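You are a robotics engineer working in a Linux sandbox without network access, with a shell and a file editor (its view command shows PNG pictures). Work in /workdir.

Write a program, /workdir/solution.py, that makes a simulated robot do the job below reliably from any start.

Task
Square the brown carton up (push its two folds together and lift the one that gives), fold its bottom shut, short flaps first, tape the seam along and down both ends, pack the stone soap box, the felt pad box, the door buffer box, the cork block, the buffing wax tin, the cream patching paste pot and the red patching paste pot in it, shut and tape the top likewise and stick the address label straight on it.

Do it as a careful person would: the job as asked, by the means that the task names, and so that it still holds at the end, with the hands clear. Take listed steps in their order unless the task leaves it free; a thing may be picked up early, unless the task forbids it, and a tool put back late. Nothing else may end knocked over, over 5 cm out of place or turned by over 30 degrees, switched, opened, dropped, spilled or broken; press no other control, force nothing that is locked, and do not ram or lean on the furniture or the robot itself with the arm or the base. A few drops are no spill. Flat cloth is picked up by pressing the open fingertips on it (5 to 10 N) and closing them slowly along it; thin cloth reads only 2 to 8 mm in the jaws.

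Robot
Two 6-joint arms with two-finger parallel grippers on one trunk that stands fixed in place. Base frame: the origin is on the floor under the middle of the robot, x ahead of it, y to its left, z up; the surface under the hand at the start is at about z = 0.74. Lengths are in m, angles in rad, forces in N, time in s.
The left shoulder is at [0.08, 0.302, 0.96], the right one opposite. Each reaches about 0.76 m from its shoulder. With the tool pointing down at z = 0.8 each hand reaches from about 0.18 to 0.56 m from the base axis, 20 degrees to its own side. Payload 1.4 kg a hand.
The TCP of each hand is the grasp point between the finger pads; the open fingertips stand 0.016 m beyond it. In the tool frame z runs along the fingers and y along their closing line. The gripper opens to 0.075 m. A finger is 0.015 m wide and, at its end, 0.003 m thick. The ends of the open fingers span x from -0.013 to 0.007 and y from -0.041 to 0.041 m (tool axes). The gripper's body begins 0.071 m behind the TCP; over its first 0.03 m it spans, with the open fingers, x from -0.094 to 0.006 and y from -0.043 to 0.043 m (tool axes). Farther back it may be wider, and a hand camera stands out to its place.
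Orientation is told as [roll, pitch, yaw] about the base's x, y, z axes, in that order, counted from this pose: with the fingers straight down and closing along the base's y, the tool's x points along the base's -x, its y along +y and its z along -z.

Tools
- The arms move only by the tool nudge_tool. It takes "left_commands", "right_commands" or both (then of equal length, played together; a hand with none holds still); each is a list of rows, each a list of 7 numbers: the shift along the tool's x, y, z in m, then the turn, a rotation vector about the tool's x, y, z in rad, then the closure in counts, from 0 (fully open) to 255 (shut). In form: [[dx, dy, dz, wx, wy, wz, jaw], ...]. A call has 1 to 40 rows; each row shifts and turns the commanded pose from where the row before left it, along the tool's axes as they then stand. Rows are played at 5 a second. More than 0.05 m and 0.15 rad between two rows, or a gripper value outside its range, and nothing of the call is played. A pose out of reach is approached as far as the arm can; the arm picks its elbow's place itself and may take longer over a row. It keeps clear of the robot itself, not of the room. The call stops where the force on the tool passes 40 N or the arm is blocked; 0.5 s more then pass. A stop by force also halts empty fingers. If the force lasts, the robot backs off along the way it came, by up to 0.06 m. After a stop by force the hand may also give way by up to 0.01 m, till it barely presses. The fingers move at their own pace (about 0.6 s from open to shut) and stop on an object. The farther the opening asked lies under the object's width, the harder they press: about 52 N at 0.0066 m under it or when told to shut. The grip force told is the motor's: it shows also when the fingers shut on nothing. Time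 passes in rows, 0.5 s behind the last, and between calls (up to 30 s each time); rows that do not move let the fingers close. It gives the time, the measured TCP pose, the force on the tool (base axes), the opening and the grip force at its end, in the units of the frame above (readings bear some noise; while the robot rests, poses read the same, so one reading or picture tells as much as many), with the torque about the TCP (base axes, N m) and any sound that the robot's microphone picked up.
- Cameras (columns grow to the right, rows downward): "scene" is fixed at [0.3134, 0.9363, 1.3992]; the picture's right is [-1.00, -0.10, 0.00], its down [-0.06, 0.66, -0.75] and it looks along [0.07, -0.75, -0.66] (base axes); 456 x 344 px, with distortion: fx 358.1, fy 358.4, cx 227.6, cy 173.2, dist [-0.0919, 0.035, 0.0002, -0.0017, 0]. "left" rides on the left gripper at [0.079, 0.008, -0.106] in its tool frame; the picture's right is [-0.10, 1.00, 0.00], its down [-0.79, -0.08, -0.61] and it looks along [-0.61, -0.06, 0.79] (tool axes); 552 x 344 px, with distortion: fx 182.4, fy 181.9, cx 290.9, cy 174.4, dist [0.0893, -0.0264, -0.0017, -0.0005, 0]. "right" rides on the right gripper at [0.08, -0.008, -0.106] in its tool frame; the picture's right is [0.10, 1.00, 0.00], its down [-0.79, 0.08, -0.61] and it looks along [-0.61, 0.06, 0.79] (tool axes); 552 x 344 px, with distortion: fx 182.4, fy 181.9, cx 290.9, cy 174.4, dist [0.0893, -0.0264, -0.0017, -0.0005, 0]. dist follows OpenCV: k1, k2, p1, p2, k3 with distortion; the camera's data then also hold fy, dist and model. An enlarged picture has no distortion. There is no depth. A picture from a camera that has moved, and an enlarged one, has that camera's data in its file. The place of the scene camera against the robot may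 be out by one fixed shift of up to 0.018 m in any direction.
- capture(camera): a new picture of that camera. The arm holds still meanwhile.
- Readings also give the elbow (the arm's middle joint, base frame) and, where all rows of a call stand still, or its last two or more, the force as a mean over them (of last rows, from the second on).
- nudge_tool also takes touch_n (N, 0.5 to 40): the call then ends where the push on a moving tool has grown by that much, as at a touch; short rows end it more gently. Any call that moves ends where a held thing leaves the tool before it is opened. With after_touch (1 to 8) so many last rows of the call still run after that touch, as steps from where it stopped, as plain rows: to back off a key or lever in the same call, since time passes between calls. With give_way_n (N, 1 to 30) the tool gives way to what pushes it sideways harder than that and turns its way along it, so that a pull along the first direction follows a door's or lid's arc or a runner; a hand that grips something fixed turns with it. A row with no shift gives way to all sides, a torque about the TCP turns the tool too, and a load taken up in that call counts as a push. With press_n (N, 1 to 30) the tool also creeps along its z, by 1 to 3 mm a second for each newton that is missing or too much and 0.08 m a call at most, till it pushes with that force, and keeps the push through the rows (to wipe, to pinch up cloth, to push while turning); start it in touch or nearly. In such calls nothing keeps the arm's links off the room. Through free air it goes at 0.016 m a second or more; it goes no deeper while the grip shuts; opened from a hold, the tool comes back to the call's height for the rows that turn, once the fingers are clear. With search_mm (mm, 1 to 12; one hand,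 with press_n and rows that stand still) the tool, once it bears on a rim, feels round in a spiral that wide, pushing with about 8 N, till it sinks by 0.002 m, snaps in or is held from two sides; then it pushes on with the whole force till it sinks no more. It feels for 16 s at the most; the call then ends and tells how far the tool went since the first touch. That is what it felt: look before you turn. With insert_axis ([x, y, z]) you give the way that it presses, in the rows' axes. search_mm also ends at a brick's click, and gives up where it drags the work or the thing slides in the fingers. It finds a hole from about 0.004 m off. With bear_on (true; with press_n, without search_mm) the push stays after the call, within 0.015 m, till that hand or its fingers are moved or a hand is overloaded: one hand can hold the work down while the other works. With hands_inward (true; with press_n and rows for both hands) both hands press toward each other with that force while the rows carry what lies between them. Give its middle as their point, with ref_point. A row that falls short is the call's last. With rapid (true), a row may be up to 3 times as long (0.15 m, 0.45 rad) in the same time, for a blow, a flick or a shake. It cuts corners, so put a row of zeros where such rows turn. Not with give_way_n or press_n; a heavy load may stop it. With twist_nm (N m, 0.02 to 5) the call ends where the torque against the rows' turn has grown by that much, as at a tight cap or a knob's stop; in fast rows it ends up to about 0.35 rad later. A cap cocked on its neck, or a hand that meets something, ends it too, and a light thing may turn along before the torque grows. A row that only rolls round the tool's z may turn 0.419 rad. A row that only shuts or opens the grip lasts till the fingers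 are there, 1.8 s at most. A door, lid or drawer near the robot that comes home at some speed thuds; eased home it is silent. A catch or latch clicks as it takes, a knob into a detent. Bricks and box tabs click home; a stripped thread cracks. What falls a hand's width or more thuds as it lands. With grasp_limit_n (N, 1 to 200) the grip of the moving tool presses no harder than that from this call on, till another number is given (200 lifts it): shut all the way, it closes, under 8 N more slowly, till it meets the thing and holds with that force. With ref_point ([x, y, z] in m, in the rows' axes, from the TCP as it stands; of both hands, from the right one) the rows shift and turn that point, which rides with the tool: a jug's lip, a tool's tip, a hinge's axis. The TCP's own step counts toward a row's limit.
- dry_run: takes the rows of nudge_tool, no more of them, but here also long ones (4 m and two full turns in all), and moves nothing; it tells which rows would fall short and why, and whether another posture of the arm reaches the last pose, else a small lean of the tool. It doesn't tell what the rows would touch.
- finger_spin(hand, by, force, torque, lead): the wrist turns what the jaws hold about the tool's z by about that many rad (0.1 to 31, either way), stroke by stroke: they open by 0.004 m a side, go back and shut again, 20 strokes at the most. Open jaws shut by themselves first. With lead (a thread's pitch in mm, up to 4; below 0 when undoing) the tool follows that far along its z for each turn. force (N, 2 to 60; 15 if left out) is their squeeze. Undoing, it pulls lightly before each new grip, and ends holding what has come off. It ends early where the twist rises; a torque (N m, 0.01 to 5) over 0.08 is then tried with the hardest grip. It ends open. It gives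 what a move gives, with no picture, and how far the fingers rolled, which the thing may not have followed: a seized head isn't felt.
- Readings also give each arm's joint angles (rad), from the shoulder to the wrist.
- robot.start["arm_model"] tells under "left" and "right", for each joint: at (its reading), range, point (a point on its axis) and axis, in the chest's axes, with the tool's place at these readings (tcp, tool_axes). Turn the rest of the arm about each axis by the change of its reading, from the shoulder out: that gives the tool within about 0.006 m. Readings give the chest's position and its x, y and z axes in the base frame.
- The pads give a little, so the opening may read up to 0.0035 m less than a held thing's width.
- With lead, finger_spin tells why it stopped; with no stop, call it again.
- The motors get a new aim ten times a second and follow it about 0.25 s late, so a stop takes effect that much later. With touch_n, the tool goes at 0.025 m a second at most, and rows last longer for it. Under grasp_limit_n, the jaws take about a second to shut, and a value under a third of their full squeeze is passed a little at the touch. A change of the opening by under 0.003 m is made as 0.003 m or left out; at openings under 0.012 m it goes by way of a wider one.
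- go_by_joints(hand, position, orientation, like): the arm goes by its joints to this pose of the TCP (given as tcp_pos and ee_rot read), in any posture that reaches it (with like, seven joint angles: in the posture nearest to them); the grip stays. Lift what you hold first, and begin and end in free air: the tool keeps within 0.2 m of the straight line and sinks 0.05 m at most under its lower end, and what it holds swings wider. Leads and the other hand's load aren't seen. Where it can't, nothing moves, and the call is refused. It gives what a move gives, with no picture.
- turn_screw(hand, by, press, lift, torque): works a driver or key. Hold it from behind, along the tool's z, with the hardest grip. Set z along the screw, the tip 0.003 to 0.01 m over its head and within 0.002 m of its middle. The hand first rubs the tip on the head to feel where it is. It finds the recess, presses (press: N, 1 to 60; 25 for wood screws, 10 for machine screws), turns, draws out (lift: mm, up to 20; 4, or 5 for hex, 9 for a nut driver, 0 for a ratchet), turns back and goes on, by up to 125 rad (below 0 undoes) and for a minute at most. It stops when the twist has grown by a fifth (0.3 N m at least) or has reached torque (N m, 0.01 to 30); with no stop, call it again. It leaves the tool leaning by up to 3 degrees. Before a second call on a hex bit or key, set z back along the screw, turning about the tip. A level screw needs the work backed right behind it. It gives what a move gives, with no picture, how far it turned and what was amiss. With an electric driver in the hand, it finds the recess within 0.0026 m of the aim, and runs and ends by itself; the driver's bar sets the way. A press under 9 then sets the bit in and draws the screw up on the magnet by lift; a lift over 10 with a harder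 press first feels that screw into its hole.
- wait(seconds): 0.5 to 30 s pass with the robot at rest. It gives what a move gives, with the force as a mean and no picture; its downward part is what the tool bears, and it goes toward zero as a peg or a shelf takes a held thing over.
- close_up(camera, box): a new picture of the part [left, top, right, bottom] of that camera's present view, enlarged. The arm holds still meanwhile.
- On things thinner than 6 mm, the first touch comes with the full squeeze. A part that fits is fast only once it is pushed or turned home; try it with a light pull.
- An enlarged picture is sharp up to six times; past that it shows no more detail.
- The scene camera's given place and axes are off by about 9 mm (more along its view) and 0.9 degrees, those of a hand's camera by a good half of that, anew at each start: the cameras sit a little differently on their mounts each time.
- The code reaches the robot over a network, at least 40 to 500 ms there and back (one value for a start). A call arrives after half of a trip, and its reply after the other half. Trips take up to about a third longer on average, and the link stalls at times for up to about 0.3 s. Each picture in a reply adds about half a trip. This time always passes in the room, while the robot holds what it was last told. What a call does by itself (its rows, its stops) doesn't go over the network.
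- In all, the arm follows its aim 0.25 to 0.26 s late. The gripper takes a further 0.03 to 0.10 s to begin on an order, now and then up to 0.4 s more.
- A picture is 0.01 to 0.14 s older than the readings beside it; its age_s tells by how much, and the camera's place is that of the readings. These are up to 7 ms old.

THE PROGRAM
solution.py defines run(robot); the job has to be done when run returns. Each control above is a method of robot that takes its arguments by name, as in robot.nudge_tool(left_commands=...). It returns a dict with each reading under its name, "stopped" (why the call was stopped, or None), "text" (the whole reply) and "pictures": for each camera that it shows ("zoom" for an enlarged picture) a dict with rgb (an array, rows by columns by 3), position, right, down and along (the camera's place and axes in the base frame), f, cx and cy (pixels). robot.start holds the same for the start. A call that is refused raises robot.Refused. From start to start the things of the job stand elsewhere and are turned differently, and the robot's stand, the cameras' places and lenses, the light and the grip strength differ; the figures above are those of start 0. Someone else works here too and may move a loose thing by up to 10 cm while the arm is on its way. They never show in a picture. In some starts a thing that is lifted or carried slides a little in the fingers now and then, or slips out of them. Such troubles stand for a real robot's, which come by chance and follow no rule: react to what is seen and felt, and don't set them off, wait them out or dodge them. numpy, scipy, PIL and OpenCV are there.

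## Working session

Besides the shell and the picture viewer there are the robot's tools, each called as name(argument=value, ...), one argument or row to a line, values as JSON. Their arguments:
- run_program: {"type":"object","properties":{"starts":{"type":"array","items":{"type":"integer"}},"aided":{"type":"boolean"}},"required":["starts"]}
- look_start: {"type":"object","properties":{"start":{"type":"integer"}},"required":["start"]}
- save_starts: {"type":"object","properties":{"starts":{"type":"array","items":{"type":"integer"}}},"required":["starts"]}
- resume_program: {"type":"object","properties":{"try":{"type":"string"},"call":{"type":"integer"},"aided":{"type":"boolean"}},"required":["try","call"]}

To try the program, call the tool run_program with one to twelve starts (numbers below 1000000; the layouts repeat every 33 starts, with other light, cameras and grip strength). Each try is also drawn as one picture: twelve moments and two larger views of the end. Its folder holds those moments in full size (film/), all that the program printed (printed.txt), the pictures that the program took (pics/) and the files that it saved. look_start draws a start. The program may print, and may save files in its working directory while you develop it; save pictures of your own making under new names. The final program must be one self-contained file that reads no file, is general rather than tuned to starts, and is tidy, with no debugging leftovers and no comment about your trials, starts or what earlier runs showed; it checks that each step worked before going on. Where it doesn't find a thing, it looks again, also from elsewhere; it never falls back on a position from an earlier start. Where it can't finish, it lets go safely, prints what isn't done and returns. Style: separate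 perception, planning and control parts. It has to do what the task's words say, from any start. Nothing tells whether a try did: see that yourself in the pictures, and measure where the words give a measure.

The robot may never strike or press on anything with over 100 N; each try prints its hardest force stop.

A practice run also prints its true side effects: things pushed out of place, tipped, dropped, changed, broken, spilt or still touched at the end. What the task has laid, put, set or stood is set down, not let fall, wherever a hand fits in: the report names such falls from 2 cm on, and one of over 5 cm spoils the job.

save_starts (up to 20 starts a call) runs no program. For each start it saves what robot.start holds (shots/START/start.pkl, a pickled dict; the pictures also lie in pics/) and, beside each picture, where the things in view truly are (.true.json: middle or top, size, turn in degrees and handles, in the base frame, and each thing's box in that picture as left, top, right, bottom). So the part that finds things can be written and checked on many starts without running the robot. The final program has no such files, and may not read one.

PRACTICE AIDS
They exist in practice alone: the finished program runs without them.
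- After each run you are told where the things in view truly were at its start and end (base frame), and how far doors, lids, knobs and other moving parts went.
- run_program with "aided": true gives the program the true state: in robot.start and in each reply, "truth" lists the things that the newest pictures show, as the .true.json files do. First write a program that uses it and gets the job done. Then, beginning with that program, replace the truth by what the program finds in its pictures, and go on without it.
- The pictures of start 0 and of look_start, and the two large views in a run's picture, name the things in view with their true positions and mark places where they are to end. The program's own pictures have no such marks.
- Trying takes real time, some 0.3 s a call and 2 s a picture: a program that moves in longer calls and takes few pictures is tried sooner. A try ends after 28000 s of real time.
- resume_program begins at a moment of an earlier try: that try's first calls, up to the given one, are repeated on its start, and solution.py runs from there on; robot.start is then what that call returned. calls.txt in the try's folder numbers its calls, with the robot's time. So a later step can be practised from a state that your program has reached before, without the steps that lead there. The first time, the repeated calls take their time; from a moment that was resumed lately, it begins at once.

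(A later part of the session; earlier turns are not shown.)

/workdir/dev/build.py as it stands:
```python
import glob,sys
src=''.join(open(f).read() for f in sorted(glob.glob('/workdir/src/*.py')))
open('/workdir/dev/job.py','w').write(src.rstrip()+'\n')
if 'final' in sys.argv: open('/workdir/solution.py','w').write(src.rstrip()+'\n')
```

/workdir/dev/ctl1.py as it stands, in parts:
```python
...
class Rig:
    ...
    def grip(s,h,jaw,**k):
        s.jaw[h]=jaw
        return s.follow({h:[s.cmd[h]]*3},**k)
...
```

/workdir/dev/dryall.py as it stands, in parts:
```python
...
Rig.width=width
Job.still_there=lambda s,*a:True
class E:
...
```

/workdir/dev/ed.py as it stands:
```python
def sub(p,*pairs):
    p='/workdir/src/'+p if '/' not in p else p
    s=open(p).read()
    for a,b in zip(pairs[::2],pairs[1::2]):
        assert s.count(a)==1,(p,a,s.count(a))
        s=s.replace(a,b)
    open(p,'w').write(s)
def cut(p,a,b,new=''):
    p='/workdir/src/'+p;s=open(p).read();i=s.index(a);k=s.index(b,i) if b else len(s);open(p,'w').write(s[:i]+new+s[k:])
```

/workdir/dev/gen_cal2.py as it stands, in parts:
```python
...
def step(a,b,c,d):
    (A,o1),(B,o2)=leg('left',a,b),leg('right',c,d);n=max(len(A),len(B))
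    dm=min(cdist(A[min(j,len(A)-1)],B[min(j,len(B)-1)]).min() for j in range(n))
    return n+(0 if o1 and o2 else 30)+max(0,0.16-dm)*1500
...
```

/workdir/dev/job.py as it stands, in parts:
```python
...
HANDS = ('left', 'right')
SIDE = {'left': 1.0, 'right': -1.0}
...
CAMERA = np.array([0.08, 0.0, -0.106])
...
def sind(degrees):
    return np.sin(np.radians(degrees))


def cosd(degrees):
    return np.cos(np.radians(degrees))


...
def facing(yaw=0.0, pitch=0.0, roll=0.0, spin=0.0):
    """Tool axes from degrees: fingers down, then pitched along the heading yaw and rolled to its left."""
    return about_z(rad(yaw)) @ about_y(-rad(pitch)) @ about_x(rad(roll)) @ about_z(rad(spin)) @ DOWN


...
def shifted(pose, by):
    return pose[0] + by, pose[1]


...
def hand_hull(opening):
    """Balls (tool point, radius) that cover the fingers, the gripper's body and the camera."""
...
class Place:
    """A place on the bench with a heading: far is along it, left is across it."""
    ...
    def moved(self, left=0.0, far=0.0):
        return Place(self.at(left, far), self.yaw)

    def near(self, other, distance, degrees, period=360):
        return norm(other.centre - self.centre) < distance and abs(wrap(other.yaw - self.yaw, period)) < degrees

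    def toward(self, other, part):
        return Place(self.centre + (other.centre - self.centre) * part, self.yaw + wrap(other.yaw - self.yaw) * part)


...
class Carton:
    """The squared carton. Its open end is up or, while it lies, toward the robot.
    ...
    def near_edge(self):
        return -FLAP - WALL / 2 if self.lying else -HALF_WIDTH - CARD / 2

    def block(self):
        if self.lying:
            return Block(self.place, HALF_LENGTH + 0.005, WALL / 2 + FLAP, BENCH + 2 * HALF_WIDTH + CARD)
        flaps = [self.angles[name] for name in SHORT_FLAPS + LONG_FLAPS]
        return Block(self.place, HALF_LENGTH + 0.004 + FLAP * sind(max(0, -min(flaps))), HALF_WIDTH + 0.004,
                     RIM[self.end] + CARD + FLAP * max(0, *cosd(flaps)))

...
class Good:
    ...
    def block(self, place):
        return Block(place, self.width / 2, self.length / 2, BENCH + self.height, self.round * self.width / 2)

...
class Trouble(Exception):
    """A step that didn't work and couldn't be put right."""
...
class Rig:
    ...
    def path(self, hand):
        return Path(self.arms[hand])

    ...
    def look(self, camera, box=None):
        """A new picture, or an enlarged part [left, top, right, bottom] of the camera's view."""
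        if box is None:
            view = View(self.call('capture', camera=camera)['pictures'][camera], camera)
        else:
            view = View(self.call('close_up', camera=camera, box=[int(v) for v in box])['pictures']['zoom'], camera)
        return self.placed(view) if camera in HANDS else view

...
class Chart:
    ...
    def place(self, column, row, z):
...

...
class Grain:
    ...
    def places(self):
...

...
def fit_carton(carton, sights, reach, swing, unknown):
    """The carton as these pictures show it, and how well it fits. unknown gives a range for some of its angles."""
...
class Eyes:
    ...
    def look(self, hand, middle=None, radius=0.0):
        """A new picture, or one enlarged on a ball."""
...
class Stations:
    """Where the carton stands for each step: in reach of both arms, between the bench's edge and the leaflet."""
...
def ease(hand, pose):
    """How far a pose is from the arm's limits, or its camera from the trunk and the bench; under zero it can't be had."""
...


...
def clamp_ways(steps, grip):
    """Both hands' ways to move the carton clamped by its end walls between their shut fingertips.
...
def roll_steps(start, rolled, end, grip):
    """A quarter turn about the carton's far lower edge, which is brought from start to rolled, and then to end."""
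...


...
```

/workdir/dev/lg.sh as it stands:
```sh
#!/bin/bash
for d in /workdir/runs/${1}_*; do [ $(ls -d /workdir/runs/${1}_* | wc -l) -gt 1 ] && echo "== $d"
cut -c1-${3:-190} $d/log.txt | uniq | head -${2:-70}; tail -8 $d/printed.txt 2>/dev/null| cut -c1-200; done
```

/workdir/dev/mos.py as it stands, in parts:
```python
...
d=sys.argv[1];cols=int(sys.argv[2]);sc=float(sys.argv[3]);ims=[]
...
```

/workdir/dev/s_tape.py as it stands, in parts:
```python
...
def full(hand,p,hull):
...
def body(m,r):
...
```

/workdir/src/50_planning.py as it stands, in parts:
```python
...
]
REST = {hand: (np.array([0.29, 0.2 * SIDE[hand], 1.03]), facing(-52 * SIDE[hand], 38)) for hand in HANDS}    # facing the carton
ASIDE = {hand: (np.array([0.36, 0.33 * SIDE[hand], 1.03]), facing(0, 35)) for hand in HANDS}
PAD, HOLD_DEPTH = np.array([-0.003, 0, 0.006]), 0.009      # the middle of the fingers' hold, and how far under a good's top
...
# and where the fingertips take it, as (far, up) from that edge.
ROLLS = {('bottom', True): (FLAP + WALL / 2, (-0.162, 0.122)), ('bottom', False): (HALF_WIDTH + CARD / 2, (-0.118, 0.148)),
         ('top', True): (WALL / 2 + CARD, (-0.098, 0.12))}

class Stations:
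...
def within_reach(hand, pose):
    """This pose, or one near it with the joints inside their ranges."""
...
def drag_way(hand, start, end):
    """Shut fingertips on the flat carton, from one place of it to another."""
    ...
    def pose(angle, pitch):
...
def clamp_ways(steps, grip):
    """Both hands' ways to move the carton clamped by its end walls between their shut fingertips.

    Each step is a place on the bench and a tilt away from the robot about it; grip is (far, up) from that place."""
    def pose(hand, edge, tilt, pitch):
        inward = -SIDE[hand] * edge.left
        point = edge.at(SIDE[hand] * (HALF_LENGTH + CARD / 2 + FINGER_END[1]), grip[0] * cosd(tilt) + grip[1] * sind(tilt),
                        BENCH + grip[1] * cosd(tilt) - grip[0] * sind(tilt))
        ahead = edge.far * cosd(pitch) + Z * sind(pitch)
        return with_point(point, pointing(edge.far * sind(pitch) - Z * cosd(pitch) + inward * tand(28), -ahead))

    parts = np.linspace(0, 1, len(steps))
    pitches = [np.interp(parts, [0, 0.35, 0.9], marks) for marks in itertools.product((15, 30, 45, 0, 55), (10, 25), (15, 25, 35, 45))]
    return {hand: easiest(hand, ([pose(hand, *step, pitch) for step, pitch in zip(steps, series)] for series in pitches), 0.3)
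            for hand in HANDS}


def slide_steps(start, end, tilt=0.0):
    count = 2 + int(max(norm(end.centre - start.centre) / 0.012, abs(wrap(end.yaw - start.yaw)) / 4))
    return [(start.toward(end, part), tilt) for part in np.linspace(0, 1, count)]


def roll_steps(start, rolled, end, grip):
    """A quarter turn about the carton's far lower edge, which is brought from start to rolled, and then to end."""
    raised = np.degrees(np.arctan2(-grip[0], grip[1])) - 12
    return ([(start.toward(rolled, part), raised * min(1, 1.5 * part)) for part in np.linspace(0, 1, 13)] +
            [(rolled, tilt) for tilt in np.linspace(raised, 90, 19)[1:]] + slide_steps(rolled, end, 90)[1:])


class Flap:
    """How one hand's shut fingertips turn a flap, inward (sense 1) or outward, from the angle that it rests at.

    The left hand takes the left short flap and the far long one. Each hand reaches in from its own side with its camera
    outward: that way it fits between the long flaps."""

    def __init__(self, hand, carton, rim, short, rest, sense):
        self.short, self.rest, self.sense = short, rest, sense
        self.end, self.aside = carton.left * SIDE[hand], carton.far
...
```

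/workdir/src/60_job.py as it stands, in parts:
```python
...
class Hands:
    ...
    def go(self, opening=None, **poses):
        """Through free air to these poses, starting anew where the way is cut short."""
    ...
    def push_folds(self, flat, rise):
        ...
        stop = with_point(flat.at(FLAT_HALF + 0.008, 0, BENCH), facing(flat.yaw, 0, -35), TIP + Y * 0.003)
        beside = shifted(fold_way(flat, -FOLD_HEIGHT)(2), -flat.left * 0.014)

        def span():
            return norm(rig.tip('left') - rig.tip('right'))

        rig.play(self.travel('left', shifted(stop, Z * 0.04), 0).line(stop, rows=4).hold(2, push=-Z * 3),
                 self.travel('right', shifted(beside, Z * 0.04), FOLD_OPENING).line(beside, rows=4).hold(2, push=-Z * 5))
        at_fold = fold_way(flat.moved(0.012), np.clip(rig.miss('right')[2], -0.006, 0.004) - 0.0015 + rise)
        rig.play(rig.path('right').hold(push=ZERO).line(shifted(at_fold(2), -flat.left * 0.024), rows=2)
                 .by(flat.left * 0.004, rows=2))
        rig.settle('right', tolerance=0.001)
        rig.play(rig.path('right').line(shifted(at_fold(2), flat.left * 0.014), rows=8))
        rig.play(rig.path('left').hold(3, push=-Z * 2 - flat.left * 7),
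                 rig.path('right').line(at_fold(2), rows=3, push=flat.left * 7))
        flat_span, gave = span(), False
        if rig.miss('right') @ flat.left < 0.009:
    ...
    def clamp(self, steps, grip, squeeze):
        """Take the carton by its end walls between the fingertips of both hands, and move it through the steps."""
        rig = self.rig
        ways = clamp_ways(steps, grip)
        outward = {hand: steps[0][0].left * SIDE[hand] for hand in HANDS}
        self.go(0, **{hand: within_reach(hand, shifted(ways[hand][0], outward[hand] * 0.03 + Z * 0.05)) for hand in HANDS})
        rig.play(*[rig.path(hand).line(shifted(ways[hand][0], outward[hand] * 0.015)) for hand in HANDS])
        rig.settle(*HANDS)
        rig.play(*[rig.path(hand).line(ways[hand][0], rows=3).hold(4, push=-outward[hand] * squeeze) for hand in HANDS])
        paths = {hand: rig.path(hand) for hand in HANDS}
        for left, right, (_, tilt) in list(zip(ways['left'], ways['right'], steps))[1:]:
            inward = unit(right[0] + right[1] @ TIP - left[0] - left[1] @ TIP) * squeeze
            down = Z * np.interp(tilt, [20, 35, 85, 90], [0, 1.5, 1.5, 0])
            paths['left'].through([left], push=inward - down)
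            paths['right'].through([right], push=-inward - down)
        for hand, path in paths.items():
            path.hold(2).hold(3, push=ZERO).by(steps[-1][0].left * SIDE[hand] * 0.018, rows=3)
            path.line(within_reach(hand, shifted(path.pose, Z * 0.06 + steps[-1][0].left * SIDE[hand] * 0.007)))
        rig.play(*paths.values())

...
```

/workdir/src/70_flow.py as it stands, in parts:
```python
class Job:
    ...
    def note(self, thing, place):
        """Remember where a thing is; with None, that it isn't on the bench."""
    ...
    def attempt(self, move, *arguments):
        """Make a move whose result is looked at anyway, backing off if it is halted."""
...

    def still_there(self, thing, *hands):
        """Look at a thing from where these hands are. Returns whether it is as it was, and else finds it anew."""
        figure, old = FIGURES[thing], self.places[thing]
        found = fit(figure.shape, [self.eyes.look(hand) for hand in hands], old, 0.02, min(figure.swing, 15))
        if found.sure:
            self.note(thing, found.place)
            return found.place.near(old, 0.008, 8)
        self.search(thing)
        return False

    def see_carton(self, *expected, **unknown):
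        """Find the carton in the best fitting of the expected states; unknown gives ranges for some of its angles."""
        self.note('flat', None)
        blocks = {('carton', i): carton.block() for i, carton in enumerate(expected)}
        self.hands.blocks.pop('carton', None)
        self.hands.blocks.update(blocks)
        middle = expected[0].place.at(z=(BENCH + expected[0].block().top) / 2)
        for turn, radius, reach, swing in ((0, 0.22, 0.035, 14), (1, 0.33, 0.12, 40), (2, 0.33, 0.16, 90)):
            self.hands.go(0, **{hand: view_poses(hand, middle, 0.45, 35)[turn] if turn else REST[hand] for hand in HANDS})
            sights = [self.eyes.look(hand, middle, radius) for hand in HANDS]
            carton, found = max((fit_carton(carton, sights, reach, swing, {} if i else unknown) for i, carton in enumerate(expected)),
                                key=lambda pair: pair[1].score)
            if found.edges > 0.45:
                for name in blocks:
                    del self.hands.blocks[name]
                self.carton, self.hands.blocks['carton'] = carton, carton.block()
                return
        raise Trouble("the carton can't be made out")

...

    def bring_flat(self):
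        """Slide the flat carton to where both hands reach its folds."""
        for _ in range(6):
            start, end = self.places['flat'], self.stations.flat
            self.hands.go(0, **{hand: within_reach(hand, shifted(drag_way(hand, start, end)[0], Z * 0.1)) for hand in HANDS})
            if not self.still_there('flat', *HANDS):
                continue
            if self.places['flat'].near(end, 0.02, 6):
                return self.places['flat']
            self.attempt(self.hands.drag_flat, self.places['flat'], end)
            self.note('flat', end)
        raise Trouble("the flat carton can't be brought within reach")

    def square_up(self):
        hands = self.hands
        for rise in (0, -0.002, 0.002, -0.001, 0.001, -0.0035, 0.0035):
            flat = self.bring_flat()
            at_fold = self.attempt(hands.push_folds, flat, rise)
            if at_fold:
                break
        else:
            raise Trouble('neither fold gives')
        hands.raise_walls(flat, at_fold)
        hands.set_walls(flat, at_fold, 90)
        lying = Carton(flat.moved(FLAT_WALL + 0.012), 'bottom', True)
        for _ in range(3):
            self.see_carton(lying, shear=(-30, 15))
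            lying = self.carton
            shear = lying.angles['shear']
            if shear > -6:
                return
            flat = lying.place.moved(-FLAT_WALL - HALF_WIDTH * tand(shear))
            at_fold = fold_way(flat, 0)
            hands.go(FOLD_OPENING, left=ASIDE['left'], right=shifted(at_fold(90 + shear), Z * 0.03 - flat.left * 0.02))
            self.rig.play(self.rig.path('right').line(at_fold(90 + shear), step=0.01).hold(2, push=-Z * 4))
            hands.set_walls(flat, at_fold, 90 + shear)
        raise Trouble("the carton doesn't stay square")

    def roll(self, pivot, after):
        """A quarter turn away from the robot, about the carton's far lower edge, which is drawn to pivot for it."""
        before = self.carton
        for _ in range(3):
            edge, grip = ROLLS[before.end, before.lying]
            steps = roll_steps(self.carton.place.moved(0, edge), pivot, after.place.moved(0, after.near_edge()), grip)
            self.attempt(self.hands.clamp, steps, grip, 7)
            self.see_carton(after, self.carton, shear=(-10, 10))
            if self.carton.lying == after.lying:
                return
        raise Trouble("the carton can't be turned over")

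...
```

```bash
cd /workdir; dev/lg.sh 084 60 230
```

```text
== /workdir/runs/084_start33
fix [-0.0111 -0.0027  0.3643] res [0. 0. 4. 4. 2. 1.]
label(469,-381,-18.1) gun(477,-207,7.2) cream(502,586,0.0) stone(379,455,-85.5) buffi(428,357,0.0) felt (616,490,-57.6) flat(501,72,-7.3) door (695,299,-73.9) red p(302,327,0.0) cork (502,466,13.7) bench (231,48,0.2)
CKPT 00 call 51 t 63.5
#53 still gun 1.19/v0.78 (475,-208,6.7) d2,-0
#58 lift gun True w22
CKPT 01 call 64 t 106.8
#67 still flat 0.73/v0.85 (503,72,-7.6) d2,-0
#71 still flat 0.87/v0.75 (473,9,-0.1) d28,-0
#74 still flat 0.99/v0.64 (472,6,-0.8) d4,-1
#78 still flat 0.87/v0.72 (470,3,1.1) d21,1
#81 still flat 0.93/v0.65 (472,-0,-2.9) d4,-4
#89 push_folds 0 False W=2.0 |[463, 83, 742] y-92 t0
#92 still flat 0.78/v0.69 (478,10,-2.8) d12,0
#95 still flat 0.92/v0.63 (468,4,-0.9) d11,2
#98 still flat 1.01/v0.62 (464,4,-2.0) d4,-1
#106 push_folds -0.002 False W=2.0
#109 still flat 0.81/v0.67 (467,15,-0.3) d12,2
#112 still flat 0.92/v0.65 (470,10,-1.7) d5,-1
#116 still flat 0.89/v0.65 (464,-1,-0.1) d14,-0
#119 still flat 0.90/v0.64 (465,-6,-1.2) d5,-1
#126 push_folds 0.002 True W=50.7 |[457, 79, 742] y-91 t0
#134 t=234 see<square_up bottom lying (455,70,-0.4) s3 0.79/e0.59/v0.93 err(-2,2,0.7) |[456, 68, 742] y-90 t0
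CKPT 02 call 134 t 233.8
#135 t=238 clamp L[416,225,925] e[0,0,-1] F[-7,-2,-2] w0 R[416,-84,933] e[2,0,8] F[-5,-3,-2] w0 |[456,68,742] y-90 t0
#136 t=239 clamp L[413,210,872] e[-3,0,-3] F[0,1,3] w0 R[413,-69,882] e[-1,0,7] F[1,-1,2] w0 |[456,68,742] y-90 t0
#137 t=240 clamp L[417,210,875] e[1,0,-1] F[0,1,-2] w0 R[416,-69,880] e[2,0,5] F[0,-1,3] w0 |[456,68,742] y-90 t0
#138 t=241 clamp R[416,-69,875] e[2,0,-1] F[0,-1,3] w0 |[456,68,742] y-90 t0
#139 t=244 clamp L[416,190,876] e[0,-5,1] F[6,6,0] w0 R[416,-49,877] e[2,5,1] F[-7,-8,1] w0 |[456,69,742] y-90 t0
#141 t=254 clamp L[423,154,977] e[1,0,1] F[0,-1,-3] w0 R[500,-132,976] e[5,4,0] F[-11,1,-3] w0 |[484,16,742] y-77 t0
#144 t=257 see<roll bottom lying (482,14,13.2) s3 0.42/e0.32/v0.89 0.69/e0.55/v0.96 err(3,2,0.1) |[484, 16, 742] y-77 t0
#145 t=261 clamp L[406,155,925] e[-3,0,-1] F[-6,0,-1] w0 R[481,-145,922] e[2,1,-4] F[-8,-1,-2] w0 |[484,16,742] y-77 t0
#146 t=263 clamp L[405,139,875] e[-7,-1,0] F[0,2,2] w0 R[476,-131,873] e[0,1,-2] F[1,-1,3] w0 |[484,16,742] y-77 t0
#147 t=264 clamp L[411,140,876] e[-1,0,0] F[-4,1,0] w0 R[476,-131,873] e[1,0,-2] F[6,0,1] w0 |[484,16,742] y-77 t0
#148 t=265 clamp R[476,-131,873] e[1,0,-2] F[6,0,0] w0 |[484,16,742] y-77 t0
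#149 t=268 clamp L[415,121,876] e[-1,-4,0] F[-9,10,-1] w0 R[472,-111,873] e[0,6,-2] F[10,-4,1] w0 |[484,16,742] y-77 t0
#151 t=279 clamp L[423,156,969] e[0,1,-7] F[0,-1,-3] w0 R[497,-131,981] e[3,4,5] F[-7,0,-3] w0 W=80.5 |[488,72,742] y-81 t0
#157 t=286 see<roll bottom lying (498,50,10.1) s3 0.32/e0.21/v0.89 0.54/e0.39/v0.93 0.40/e0.20/v0.76 0.82/e0.47/v0.56 err(23,-6,-0.7) W=80.5 |[488, 72, 742] y-81 t0
#158 t=292 clamp L[430,195,920] e[-3,0,-5] F[1,0,3] w0 R[488,-108,926] e[2,0,1] F[-9,-1,-2] w0 W=80.5 |[488,72,742] y-81 t0
#159 t=293 clamp L[429,182,870] e[-6,2,-6] F[-1,1,3] w0 R[482,-91,873] e[-2,2,-2] F[0,-1,2] w0 W=80.5 |[488,72,742] y-81 t0
#160 t=294 clamp L[434,182,872] e[-1,2,-3] F[-2,0,-2] w0 R[486,-92,878] e[2,2,2] F[-1,0,-2] w0 W=80.5 |[488,72,742] y-81 t0
#161 t=296 clamp L[435,181,875] e[0,1,-1] F[-2,1,-3] w0 R[485,-93,877] e[1,1,2] F[5,1,1] w0 W=80.5 |[488,72,742] y-81 t0
#162 t=298 clamp L[439,162,876] e[1,-4,0] F[-7,8,-1] w0 R[483,-72,878] e[2,7,3] F[-5,-9,-2] w0 W=80.5 |[489,72,742] y-80 t0
#164 t=309 clamp L[426,152,974] e[3,-2,-2] F[0,-1,-3] w0 R[499,-135,978] e[4,0,2] F[-6,0,-2] w0 W=80.4 |[476,38,742] y-69 t0
    #171 NOTE left hand out of reach, approached as far as the arm can: row 6 (row 6: the arm would meet the other arm; short by 0.013 m and 0.052 rad)
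  STOP #171 see_carton:2076 out of reach: row 6 (row 6: the arm would meet the other arm; short by 0.013 m and 0.052 rad)
#171 t=320     L[399,52,1147] e[0,0,0] F[8,0,6] w0 R[362,-44,1152] e[0,0,0] F[-9,-6,-8] w0 W=80.4 |[476,38,742] y-69 t0
#174 t=323 see<roll bottom lying (489,10,20.6) s3 0.38/e0.25/v0.90 0.57/e0.41/v0.98 0.41/e0.20/v0.78 0.72/e0.43/v0.66 0.42/e0.20/v0.79 0.87/e0.54/v0.65 err(31,-3,0.7) W=80.4 |[476, 38, 742] y-69 t0
FAILED 3 stand_up Trouble("the carton can't be turned over") 
== /workdir/runs/084_start36
fix [ 0.0089 -0.0007 -0.6884] res [1. 1. 2. 1. 1. 3.]
label(395,-523,-5.6) red p(646,176,0.0) stone(350,377,-21.1) gun(491,-361,6.0) door (615,354,-43.9) felt (454,331,35.1) cork (600,43,-57.1) flat(407,-97,25.5) cream(440,227,0.0) buffi(334,236,0.0) bench (252,-108,-0.9)
CKPT 00 call 49 t 74.7
#51 still gun 1.14/v0.90 (490,-364,5.7) d3,-0
#54 lift gun True w22
#63 still cork bloc 0.88/v1.00 (603,39,-53.7) d5,3
#68 lift cork bloc True w44 turn0 p32 r0 a0 s0
#75 still buffing w 0.95/v1.00 (335,236,0.0) d1,0
#78 lift buffing w True w53 turn-13 p16 r0 a0 s0
#86 still cream pat 1.10/v1.00 (440,228,0.0) d1,0
#90 lift cream pat True w45 turn-10 p16 r0 a0 s0
#98 still red patch 0.98/v1.00 (649,179,0.0) d4,0
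#101 lift red patch True w45 turn-11 p28 r0 a0 s0
CKPT 01 call 104 t 213.8
#107 still flat 0.81/v0.67 (411,-95,27.5) d4,2
#111 still flat 0.84/v0.64 (460,-16,-3.6) d1,-4
#118 push_folds 0 True W=47.5 |[453, 70, 742] y-93 t0
#126 t=276 see<square_up bottom lying (449,48,-3.5) s2 0.84/e0.63/v0.90 err(-2,3,0.9) |[452, 46, 742] y-93 t0
CKPT 02 call 126 t 275.8
#127 t=280 clamp L[418,206,925] e[-1,1,-1] F[-6,0,0] w0 R[398,-104,928] e[-2,-1,2] F[-6,-3,-2] w0 |[452,46,742] y-93 t0
#128 t=282 clamp L[413,187,872] e[-5,-3,-4] F[0,1,1] w0 R[395,-88,876] e[-6,0,0] F[2,-1,2] w0 |[452,46,742] y-93 t0
#129 t=283 clamp L[419,189,873] e[1,-1,-2] F[0,0,-3] w0 R[401,-87,876] e[0,1,1] F[-6,-2,0] w0 |[452,46,742] y-93 t0
#130 t=285 clamp L[417,190,873] e[-1,0,-2] F[1,0,-4] w0 |[452,46,742] y-93 t0
#131 t=287 clamp L[416,169,876] e[-1,-6,0] F[5,7,-1] w0 R[401,-67,876] e[-1,6,1] F[-8,-11,-1] w0 |[452,47,742] y-93 t0
#133 t=299 clamp L[425,156,977] e[3,1,1] F[0,-1,-3] w0 R[494,-132,975] e[-1,3,0] F[-10,-1,-4] w0 |[491,0,742] y-82 t0
#136 t=302 see<roll bottom lying (485,6,7.9) s2 0.37/e0.31/v0.86 0.72/e0.59/v0.95 err(-6,5,0.4) |[491, 0, 742] y-82 t0
#137 t=306 clamp L[425,154,926] e[0,1,0] F[-6,0,-1] w0 R[464,-148,924] e[-3,5,-2] F[-7,0,-2] w0 |[491,0,742] y-82 t0
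#138 t=308 clamp L[424,139,874] e[-3,1,-2] F[1,1,2] w0 R[460,-134,874] e[-5,3,-2] F[1,-1,1] w0 |[491,0,742] y-82 t0
#139 t=310 clamp L[428,138,875] e[1,1,0] F[-5,2,0] w0 R[463,-136,874] e[-2,2,-1] F[-8,-1,-1] w0 |[491,0,742] y-82 t0
#140 t=311 clamp R[464,-138,875] e[-1,0,0] F[-7,-1,-1] w0 |[491,0,742] y-82 t0
#141 t=313 clamp L[431,116,880] e[2,-7,4] F[-8,8,-2] w0 R[463,-117,877] e[0,6,1] F[-2,-7,0] w0 |[492,2,742] y-82 t0
#143 t=325 clamp L[425,153,977] e[2,-2,1] F[-1,-1,-3] w0 R[494,-132,979] e[-1,3,3] F[-9,-1,-4] w0 W=77.5 |[468,72,742] y-74 t0
    #150 NOTE left hand out of reach, approached as far as the arm can: row 6 (row 6: the arm would meet the other arm; short by 0.004 m and 0.017 rad)
  STOP #150 see_carton:2076 out of reach: row 6 (row 6: the arm would meet the other arm; short by 0.004 m and 0.017 rad)
#150 t=338     L[396,50,1153] e[0,0,0] F[-1,7,-9] w0 R[363,-45,1154] e[0,0,0] F[-5,-4,-3] w0 W=77.5 |[468,72,742] y-74 t0
#153 t=341 see<roll bottom lying (480,39,16.1) s2 0.31/e0.23/v0.85 0.53/e0.39/v0.92 0.39/e0.27/v0.73 0.71/e0.43/v0.59 0.39/e0.21/v0.64 0.74/e0.49/v0.68 err(35,-2,0.2) W=77.5 |[468, 72, 742] y-74 t0
#154 t=348 clamp L[383,163,919] e[-16,-14,-7] F[0,-1,2] w0 R[501,-109,920] e[16,11,-5] F[-3,-1,0] w0 W=77.5 |[468,72,742] y-74 t0
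#155 t=349 clamp L[383,143,873] e[-20,-19,-3] F[0,1,2] w0 R[501,-93,877] e[20,13,2] F[0,0,2] w0 W=76.1 |[469,72,742] y-74 t0
#156 t=351 clamp L[389,147,870] e[-14,-15,-6] F[-6,2,0] w0 R[475,-104,843] e[-6,2,-32] F[8,2,-2] w0 W=75.8 |[469,72,742] y-75 t0
#157 t=352 clamp L[403,157,875] e[0,-4,-1] F[-5,0,0] w0 R[479,-104,872] e[-1,2,-4] F[7,2,1] w0 W=75.8 |[469,72,742] y-75 t0
#158 t=355 clamp L[405,139,875] e[-2,-8,0] F[-8,9,2] w0 R[477,-85,873] e[1,7,-3] F[7,-6,-1] w0 W=73.6 |[470,71,742] y-74 t0
#160 t=366 clamp L[424,152,970] e[1,-2,-6] F[0,-1,-2] w0 R[499,-129,974] e[4,6,-1] F[-11,-1,-4] w0 W=77.5 |[475,46,742] y-70 t0
#169 t=380 see<roll bottom lying (489,13,19.7) s2 0.32/e0.25/v0.85 0.49/e0.38/v0.95 0.36/e0.21/v0.76 0.66/e0.42/v0.61 0.40/e0.21/v0.77 0.76/e0.50/v0.63 err(36,-1,0.6) W=77.5 |[475, 46, 742] y-70 t0
FAILED 3 stand_up Trouble("the carton can't be turned over") 
== /workdir/runs/084_start39
fix [-0.0045 -0.0015  0.1825] res [2. 0. 0. 1. 0. 1.]
label(399,-481,-10.5) gun(433,-308,6.8) red p(631,225,0.0) door (406,315,49.8) stone(306,431,-73.6) buffi(509,356,0.0) felt (406,409,73.4) cork (512,188,26.7) cream(294,253,0.0) flat(365,-7,32.8) bench (188,-52,-0.0)
CKPT 00 call 49 t 61.2
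#51 still gun 1.15/v0.86 (431,-311,6.5) d3,-0
#55 lift gun True w22
#63 still cork bloc 1.04/v1.00 (512,188,29.6) d0,3
#66 lift cork bloc True w44 turn0 p16 r0 a0 s0
#74 still cream pat 1.09/v1.00 (295,253,0.0) d2,0
#78 lift cream pat True w45 turn-11 p12 r0 a0 s0
#84 still red patch 1.13/v1.00 (632,228,0.0) d3,0
#87 lift red patch True w45 turn-7 p24 r0 a0 s0
CKPT 01 call 91 t 160.5
#94 still flat 0.79/v0.68 (366,-5,32.8) d3,-0
#98 still flat 0.87/v0.62 (433,-15,-4.4) d2,-4
#106 push_folds 0 False W=2.0 |[423, 70, 742] y-92 t0
#109 still flat 0.84/v0.64 (425,-3,-0.6) d15,4
#112 still flat 0.93/v0.65 (428,-6,-3.7) d4,-3
#119 push_folds -0.002 False W=2.0 |[424, 76, 742] y-92 t0
#122 still flat 0.80/v0.66 (429,3,-1.1) d9,3
#125 still flat 0.88/v0.62 (422,3,-0.9) d7,0
#129 still flat 0.89/v0.63 (436,-8,-4.5) d7,-4
#136 push_folds 0.002 True W=50.0 |[429, 77, 744] y-92 t1
#144 t=269 see<square_up bottom lying (426,52,-2.2) s2 0.77/e0.55/v0.90 err(1,2,0.4) |[428, 53, 742] y-92 t0
CKPT 02 call 144 t 269.4
#145 t=273 clamp L[394,207,928] e[1,0,2] F[-6,0,-1] w0 R[381,-101,929] e[0,0,4] F[-4,-3,-1] w0 |[428,53,742] y-92 t0
#146 t=275 clamp L[392,191,877] e[0,-1,2] F[0,1,2] w0 R[380,-85,879] e[-1,2,3] F[0,0,2] w0 |[428,53,742] y-92 t0
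#147 t=276 clamp R[383,-85,878] e[2,1,2] F[-2,1,2] w0 |[428,53,742] y-92 t0
#148 t=277 clamp L[394,192,877] e[2,0,1] F[0,0,2] w0 R[380,-86,876] e[-1,0,0] F[-1,0,2] w0 |[428,53,742] y-92 t0
#149 t=279 clamp L[391,173,876] e[0,-4,1] F[1,7,2] w0 R[385,-67,877] e[4,4,1] F[-5,-9,0] w0 |[430,54,742] y-91 t0
#151 t=290 clamp L[429,154,979] e[6,-1,3] F[0,-1,-3] w0 R[497,-134,975] e[2,2,-1] F[-10,-1,-4] w0 W=82.8 |[472,34,742] y-76 t0
#154 t=293 see<roll bottom lying (473,15,14.1) s2 0.36/e0.23/v0.87 0.63/e0.48/v0.94 err(19,4,0.1) W=82.8 |[472, 34, 742] y-76 t0
#155 t=297 clamp L[399,155,928] e[2,0,3] F[-5,0,-2] w0 R[473,-144,923] e[1,1,-2] F[-9,0,-2] w0 W=82.8 |[472,34,742] y-76 t0
#156 t=298 clamp L[402,142,878] e[2,2,2] F[0,1,1] w0 R[469,-127,874] e[0,3,-2] F[0,0,2] w0 W=82.8 |[472,34,742] y-76 t0
#157 t=300 clamp L[404,140,877] e[3,0,2] F[1,0,2] w0 R[469,-130,874] e[1,0,-1] F[6,1,0] w0 W=82.8 |[472,34,742] y-76 t0
#158 t=301 clamp L[402,139,876] e[2,-1,1] F[1,1,2] w0 W=82.8 |[472,34,742] y-76 t0
#159 t=303 clamp L[405,120,879] e[1,-5,3] F[-6,8,1] w0 R[465,-111,872] e[1,5,-4] F[6,-5,-1] w0 W=80.6 |[473,34,742] y-76 t0
#161 t=314 clamp L[424,153,972] e[1,-2,-3] F[-1,0,-2] w0 R[495,-132,977] e[0,4,1] F[-10,-1,-2] w0 W=77.6 |[486,85,742] y-84 t0
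#167 t=321 see<roll bottom lying (490,56,5.9) s2 0.29/e0.18/v0.85 0.56/e0.40/v0.92 0.37/e0.14/v0.75 0.84/e0.48/v0.53 err(30,-1,0.3) W=77.6 |[486, 85, 742] y-84 t0
#168 t=326 clamp L[434,203,923] e[-1,-2,-3] F[0,-1,2] w0 R[470,-103,921] e[3,-1,-4] F[-8,-1,-1] w0 W=77.6 |[486,85,742] y-84 t0
#169 t=328 clamp L[434,189,873] e[-3,-1,-3] F[0,1,2] w0 R[465,-85,869] e[-1,1,-7] F[1,0,2] w0 W=77.6 |[486,85,742] y-84 t0
#170 t=329 clamp L[436,189,874] e[0,-1,-2] F[-6,1,-1] w0 R[464,-88,868] e[-1,-1,-8] F[8,3,-1] w0 W=77.6 |[486,85,742] y-84 t0
#171 t=330 clamp R[465,-88,872] e[0,-1,-4] F[0,1,-5] w0 W=77.6 |[486,85,742] y-84 t0
#172 t=332 clamp L[437,170,877] e[-1,-5,1] F[-8,8,0] w0 R[467,-67,878] e[3,5,3] F[-5,-9,0] w0 W=76.0 |[488,85,743] y-82 t1
#174 t=343 clamp L[421,152,975] e[-2,-2,0] F[1,-1,-3] w0 R[497,-133,979] e[2,2,3] F[-10,0,-3] w0 W=78.9 |[474,44,742] y-72 t0
#183 t=356 see<roll bottom lying (481,14,18.0) s2 0.33/e0.23/v0.88 0.57/e0.42/v0.96 0.39/e0.18/v0.77 0.72/e0.42/v0.63 0.42/e0.20/v0.76 0.81/e0.48/v0.62 err(31,3,0.2) W=78.9 |[474, 44, 742] y-72 t0
FAILED 3 stand_up Trouble("the carton can't be turned over") 
== /workdir/runs/084_start43
fix [-0.01   -0.0022  2.6518] res [1. 2. 0. 2. 2. 1.]
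gun(585,-181,9.6) label(543,-360,-35.7) stone(505,526,-21.1) felt (475,614,88.7) door (468,397,-7.0) red p(370,447,0.0) buffi(378,370,0.0) cream(540,421,0.0) cork (675,268,109.8) flat(437,91,6.6) bench (329,66,2.5)
CKPT 00 call 50 t 67.7
#52 still gun 1.12/v0.93 (584,-184,8.7) d3,-1
#57 lift gun True w22
#67 still cork bloc 0.59/v0.95 (681,283,119.8) d16,10
#67 SEARCH cork block
#70  found (683,267,-72.8)
#74 still cork bloc 0.76/v1.00 (690,272,-67.8) d8,5
#79 lift cork bloc True w45 turn0 p36 r16 a0 s0
CKPT 01 call 83 t 147.0
#86 still flat 0.82/v0.69 (443,95,7.2) d7,1
#90 still flat 0.86/v0.65 (464,-3,-2.7) d13,-3
#93 still flat 0.91/v0.63 (462,-2,-1.6) d2,1
#100 push_folds 0 True W=49.6 |[451, 85, 744] y-90 t1
#108 t=210 see<square_up bottom lying (448,68,1.7) s3 0.73/e0.61/v0.90 err(-2,1,0.9) |[449, 66, 742] y-87 t0
CKPT 02 call 108 t 209.6
#109 t=214 clamp L[403,224,922] e[0,3,-4] F[-5,0,-2] w0 R[414,-87,931] e[1,0,5] F[-4,-2,-2] w0 |[449,66,742] y-87 t0
#110 t=216 clamp L[401,207,870] e[-3,1,-5] F[0,1,2] w0 R[412,-72,879] e[0,0,3] F[1,-2,3] w0 |[449,66,742] y-87 t0
#111 t=217 clamp L[402,207,872] e[-2,1,-4] F[-6,1,-1] w0 R[414,-72,879] e[2,0,3] F[-6,-3,0] w0 |[449,66,742] y-87 t0
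#112 t=218 clamp L[404,207,875] e[0,1,-1] F[-6,0,0] w0 R[414,-72,877] e[2,1,2] F[-7,-1,0] w0 |[449,66,742] y-87 t0
#113 t=220 clamp L[404,186,876] e[0,-5,1] F[-5,6,0] w0 R[413,-51,880] e[1,7,4] F[-6,-8,-1] w0 |[450,67,742] y-87 t0
#115 t=231 clamp L[453,154,974] e[1,0,-1] F[0,-2,-4] w0 R[523,-135,980] e[2,1,5] F[-9,0,-4] w0 |[518,12,742] y-77 t0
#121 t=239 see<roll bottom lying (518,14,12.7) s3 0.40/e0.33/v0.87 0.32/e0.27/v0.90 0.39/e0.27/v0.82 0.75/e0.55/v0.78 err(-2,-0,-0.0) |[518, 12, 742] y-77 t0
#122 t=245 clamp L[445,155,921] e[-1,0,-5] F[8,-1,2] w0 R[516,-150,925] e[3,-4,-1] F[-9,0,-2] w0 |[518,12,742] y-77 t0
#123 t=246 clamp L[446,141,872] e[-3,1,-3] F[1,1,1] w0 R[510,-131,877] e[0,0,2] F[0,-1,2] w0 |[518,12,742] y-77 t0
#124 t=247 clamp L[447,141,873] e[-1,0,-2] F[-6,2,-1] w0 |[518,12,742] y-77 t0
#125 t=248 clamp L[448,141,876] e[0,0,0] F[-7,3,-1] w0 |[518,12,742] y-77 t0
#126 t=251 clamp L[451,121,879] e[-1,-6,3] F[-8,8,0] w0 R[505,-111,876] e[-1,6,0] F[6,-6,0] w0 |[518,13,742] y-77 t0
#128 t=262 clamp L[453,154,975] e[1,-1,-1] F[0,0,-2] w0 R[522,-135,976] e[1,1,2] F[-11,0,-4] w0 W=78.8 |[513,41,742] y-68 t0
    #135 NOTE left hand out of reach, approached as far as the arm can: row 4 (row 4: the arm would meet the other arm; short by 0.005 m and 0.017 rad)
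  STOP #135 see_carton:2076 out of reach: row 4 (row 4: the arm would meet the other arm; short by 0.005 m and 0.017 rad)
#135 t=274     L[442,83,1080] e[0,0,0] F[-6,3,-6] w0 R[369,10,1083] e[0,0,0] F[-4,-5,-6] w0 W=78.8 |[513,41,742] y-68 t0
    #136 NOTE left hand out of reach, approached as far as the arm can: row 1 (row 1: the arm would meet the other arm; short by 0.013 m and 0.052 rad)
    #136 NOTE right hand out of reach, approached as far as the arm can: row 1 (row 1: the arm would meet the other arm; short by 0.01 m and 0.052 rad)
  STOP #136 see_carton:2076 out of reach: row 1 (row 1: the arm would meet the other arm; short by 0.013 m and 0.052 rad)
#136 t=275     L[439,77,1081] e[0,0,0] F[6,-1,5] w0 R[373,-6,1081] e[0,0,0] F[-3,-2,-4] w0 W=78.8 |[513,41,742] y-68 t0
    #137 NOTE left hand out of reach, approached as far as the arm can: row 1 (row 1: the arm would meet the other arm; short by 0.031 m and 0.14 rad)
  STOP #137 see_carton:2076 out of reach: row 1 (row 1: the arm would meet the other arm; short by 0.031 m and 0.14 rad)
#137 t=276     L[442,70,1083] e[0,0,0] F[7,-2,4] w0 R[385,-21,1083] e[0,0,0] F[-6,-2,-5] w0 W=78.8 |[513,41,742] y-68 t0
FAILED 3 stand_up Stopped('out of reach: row 1 (row 1: the arm would meet the other arm; short by 0.031 m and 0.14 rad)')  0.35/e0.24/v0.84 0.51/e0.41/v0.95 0.36/e0.21/v0.79 0.67/e0.42/v0.78
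```

```bash
cd /workdir/dev; cat > t.py <<'E'
from dryall import *
for edge_ in(.24,.343):
  st=Stations(Place((edge_,0),0),9)
  for c in(Place((.426,.052),-2),Place((.46,.07),2)):
    for grip in((-.165,.06),(-.165,.075),(-.165,.09),(-.19,.075)):
        after=Carton(st.fold,'bottom',False)
        steps=roll_steps(c.moved(0,.126),st.rolls[0],after.place.moved(0,after.near_edge()),grip);w=clamp_ways(steps,grip)
        o=[]
        for h in HANDS:
            e=[ease(h,p) for p in w[h]];b=[body(*[a[:-2] for a in full(h,p,hand_hull(0))]) for p in w[h]]
            o.append('%.2f@%d body %.3f pitch %s'%(min(e),np.argmin(e),min(b),[int(np.degrees(np.arctan2(w[h][i][1][0,2],-w[h][i][1][2,2]))) for i in(0,12,30)]))
        print(edge_,grip,o)
E
python3 t.py
```

```text
0.24 (-0.165, 0.06) ['0.78@8 body 0.103 pitch [13, 10, 14]', '0.68@34 body 0.096 pitch [16, 10, 14]']
0.24 (-0.165, 0.075) ['0.76@8 body 0.106 pitch [13, 10, 14]', '0.65@34 body 0.099 pitch [16, 10, 14]']
0.24 (-0.165, 0.09) ['0.73@8 body 0.110 pitch [13, 10, 14]', '0.61@34 body 0.101 pitch [16, 10, 14]']
0.24 (-0.19, 0.075) ['0.68@8 body 0.087 pitch [13, 10, 14]', '0.56@34 body 0.076 pitch [16, 10, 14]']
0.24 (-0.165, 0.06) ['0.77@8 body 0.103 pitch [16, 10, 14]', '0.68@34 body 0.103 pitch [13, 10, 14]']
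0.24 (-0.165, 0.075) ['0.75@8 body 0.106 pitch [16, 10, 14]', '0.65@34 body 0.106 pitch [13, 10, 14]']
0.24 (-0.165, 0.09) ['0.73@8 body 0.110 pitch [16, 10, 14]', '0.61@34 body 0.110 pitch [13, 10, 14]']
0.24 (-0.19, 0.075) ['0.67@8 body 0.106 pitch [16, 10, 14]', '0.56@34 body 0.117 pitch [13, 10, 14]']
0.343 (-0.165, 0.06) ['0.76@8 body 0.109 pitch [13, 10, 14]', '0.61@34 body 0.099 pitch [16, 10, 14]']
0.343 (-0.165, 0.075) ['0.74@8 body 0.112 pitch [13, 10, 14]', '0.57@34 body 0.101 pitch [16, 10, 14]']
0.343 (-0.165, 0.09) ['0.72@8 body 0.114 pitch [13, 10, 14]', '0.52@34 body 0.102 pitch [16, 10, 14]']
0.343 (-0.19, 0.075) ['0.67@8 body 0.088 pitch [13, 10, 14]', '0.47@34 body 0.077 pitch [16, 10, 14]']
0.343 (-0.165, 0.06) ['0.76@8 body 0.112 pitch [16, 10, 14]', '0.61@34 body 0.112 pitch [13, 10, 14]']
0.343 (-0.165, 0.075) ['0.74@8 body 0.115 pitch [16, 10, 14]', '0.57@34 body 0.115 pitch [13, 10, 14]']
0.343 (-0.165, 0.09) ['0.72@8 body 0.119 pitch [16, 10, 14]', '0.52@34 body 0.119 pitch [13, 10, 14]']
0.343 (-0.19, 0.075) ['0.66@8 body 0.108 pitch [16, 10, 14]', '0.47@34 body 0.119 pitch [13, 10, 14]']
```

```bash
cd /workdir/dev; cat > t.py <<'E'
from ed import *
sub('50_planning.py',"(-0.162, 0.122))","(-0.165, 0.068))","(-0.098, 0.12))","(-0.098, 0.105))",
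"""    Each step is a place on the bench and a tilt away from the robot about it; grip is (far, up) from that place.\"\"\"
""","""    Each step is a place on the bench, a tilt away from the robot about it, and a push down; grip is (far, up) from
    that place.\"\"\"
""","[pose(hand, *step, pitch) for","[pose(hand, *step[:2], pitch) for",
"return [(start.toward(end, part), tilt) for part","return [(start.toward(end, part), tilt, 0.0) for part")
cut('50_planning.py','def roll_steps(','class Flap','''def roll_steps(start, rolled, end, grip):
    """A quarter turn about the carton's far lower edge, which is brought from start to rolled, and then to end.

    The carton is borne until the grip is right over that edge, and from there on pressed down so that the edge sticks."""
    peak = np.degrees(np.arctan2(-grip[0], grip[1]))
    steps = [(start.toward(rolled, part), peak * min(1, 1.3 * part)) for part in np.linspace(0, 1, 15)]
    steps += [(rolled, tilt) for tilt in np.linspace(peak, 90, 15)[1:]]
    return ([(place, tilt, np.interp(tilt, [0, 10, peak, peak + 8, 85, 90], [0, -0.8, -0.8, 1.2, 1.5, 0])) for place, tilt in steps] +
            slide_steps(rolled, end, 90)[1:])


''')
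sub('60_job.py',"for left, right, (_, tilt) in","for left, right, (_, _, down) in","""            down = Z * np.interp(tilt, [20, 35, 85, 90], [0, 1.5, 1.5, 0])
""","","push=inward - down)","push=inward - Z * down)","push=-inward - down)","push=-inward - Z * down)")
sub('50_planning.py',"""REST = {hand: (np.array([0.29, 0.2 * SIDE[hand], 1.03]), facing(-52 * SIDE[hand], 38)) for hand in HANDS}    # facing the carton
""","""LOOKOUTS = [{hand: (np.array([x, y * SIDE[hand], z]), facing(-yaw * SIDE[hand], pitch)) for hand in HANDS}    # facing the carton
            for x, y, z, yaw, pitch in ((0.29, 0.2, 1.03, 52, 38), (0.4, 0.3, 1.06, 80, 36), (0.28, 0.13, 1.1, 35, 30))]
REST = LOOKOUTS[0]
""")
cut('70_flow.py','''        for turn, radius, reach, swing in''','''        raise Trouble("the carton can't be made out")''','''        for poses, radius in zip(LOOKOUTS, (0.22, 0.33, 0.33)):
            self.hands.go(0, **poses)
            sights = [self.eyes.look(hand, middle, radius) for hand in HANDS]
            for reach, swing in ((0.035, 14), (0.13, 45)):
                carton, found = max((fit_carton(carton, sights, reach, swing, unknown) for carton in expected),
                                    key=lambda pair: pair[1].score)
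                if found.edges > 0.45:
                    for name in blocks:
                        del self.hands.blocks[name]
                    self.carton, self.hands.blocks['carton'] = carton, carton.block()
                    return
''')
cut('70_flow.py','    def bring_flat(self)','    def square_up','''    def bring_flat(self):
        """Slide the flat carton to where both hands reach its folds."""
        end = self.stations.flat
        for _ in range(6):
            self.hands.go(0, **REST)
            self.still_there('flat', *HANDS, reach=0.05)
            start = self.places['flat']
            if start.near(end, 0.022, 6):
                return start
            self.hands.go(0, **{hand: within_reach(hand, shifted(drag_way(hand, start, end)[0], Z * 0.1)) for hand in HANDS})
            self.attempt(self.hands.drag_flat, start, end)
            self.note('flat', end)
        raise Trouble("the flat carton can't be brought within reach")

''')
sub('70_flow.py',"def still_there(self, thing, *hands):","def still_there(self, thing, *hands, reach=0.02):","old, 0.02, min(figure.swing, 15))","old, reach, min(figure.swing, 15))",
"(0, -0.002, 0.002, -0.001, 0.001, -0.0035, 0.0035)","(0, 0.002, -0.002, 0.001, 0.0035, -0.001, -0.0035)","shear=(-10, 10))","shear=(-20, 10))")
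sub('60_job.py',"-0.006, 0.004) - 0.0015 + rise)","-0.006, 0.004) + rise)")
sub('./dryall.py',"Job.still_there=lambda s,*a:True","Job.still_there=lambda s,*a,**k:True")
E
python3 t.py; python3 build.py; python3 dryall.py 0 10 6; cat > t.py <<'E'
from dryall import *
for L in LOOKOUTS:
    b=[full(h,L[h],hand_hull(0)) for h in HANDS]
    print([round(ease(h,L[h]),2) for h in HANDS],(cdist(b[0][0],b[1][0])-b[0][1][:,None]-b[1][1]).min())
    p,R=L['left'];c=p+R@CAMERA;d=R@[-sind(10),0,cosd(10)];print(c,c+d*(0.83-c[2])/d[2])
E
python3 t.py
python3 mos.py ../runs/084_start33 2 1 'v/13[34]*.png' 'v/14[34]*.png'
```

```text
0  767s cpu4 (305,-390,70.0) {'lay_label:1981 hands': 0.009, 'lay_label:1984 hands': -0.013, 'lay_label:1985 hands': -0.005}
10  755s cpu4 (410,-540,40.0) {'clamp:1800 hit carton': -0.002, 'lay_label:1984 hands': -0.02, 'lay_label:1985 reach': -0.026, 'lay_label:1985 hands': -0.01}
6  779s cpu4 (275,-390,60.0) {}
[0.55, 0.55] 0.31084637414336747
[0.211  0.3011 1.0643] [0.3712 0.0961 0.83  ]
[-0.13, -0.13] 0.4873116772074358
[0.3779 0.4251 1.0987] [0.4263 0.151  0.83  ]
[0.27, 0.27] 0.14727298280843087
[0.1798 0.2001 1.1518] [0.401  0.0453 0.83  ]
```

View /workdir/tmp/m.png

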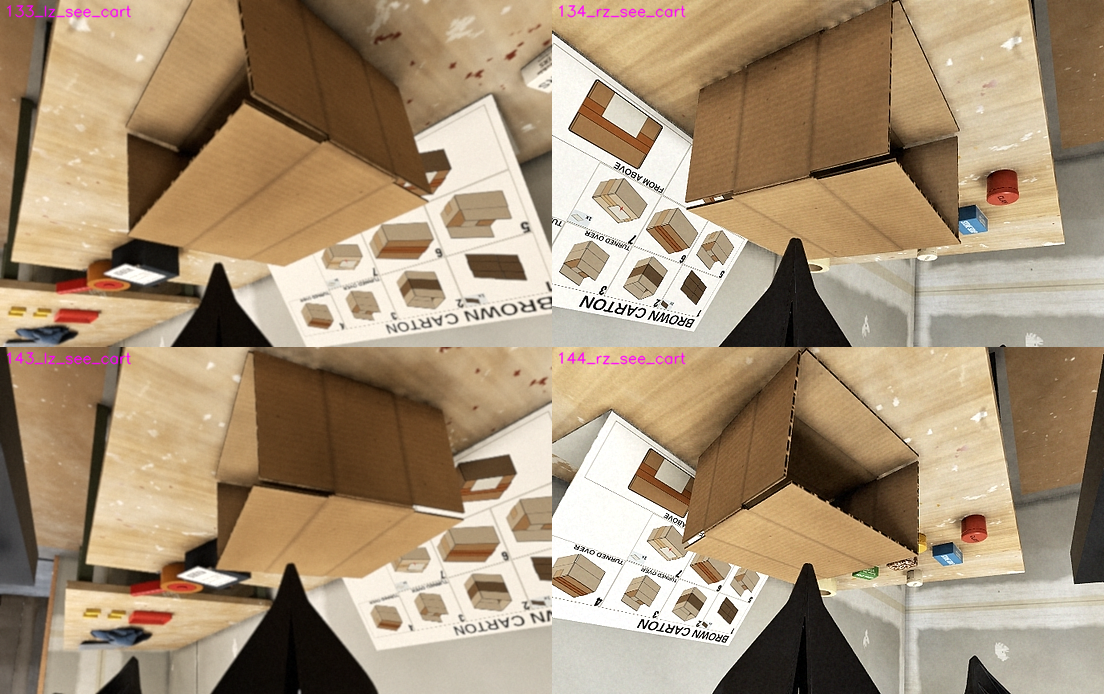

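```bash
cd /workdir/dev; sed -i 's/(0.4, 0.3, 1.06, 80, 36)/(0.37, 0.27, 1.03, 72, 40)/' ../src/50_planning.py; python3 build.py; python3 t.py | head -4; cat > ../solution.py <<'E'
import sys; sys.path.insert(0,'/workdir/dev')
from dbg import *
def run(robot):
    steps(robot,0,7)
E
```

```text
[0.55, 0.55] 0.31084637414336747
[0.211  0.3011 1.0643] [0.3712 0.0961 0.83  ]
[0.21, 0.21] 0.4703886904028764
[0.33   0.3931 1.0598] [0.4146 0.1326 0.83  ]
```

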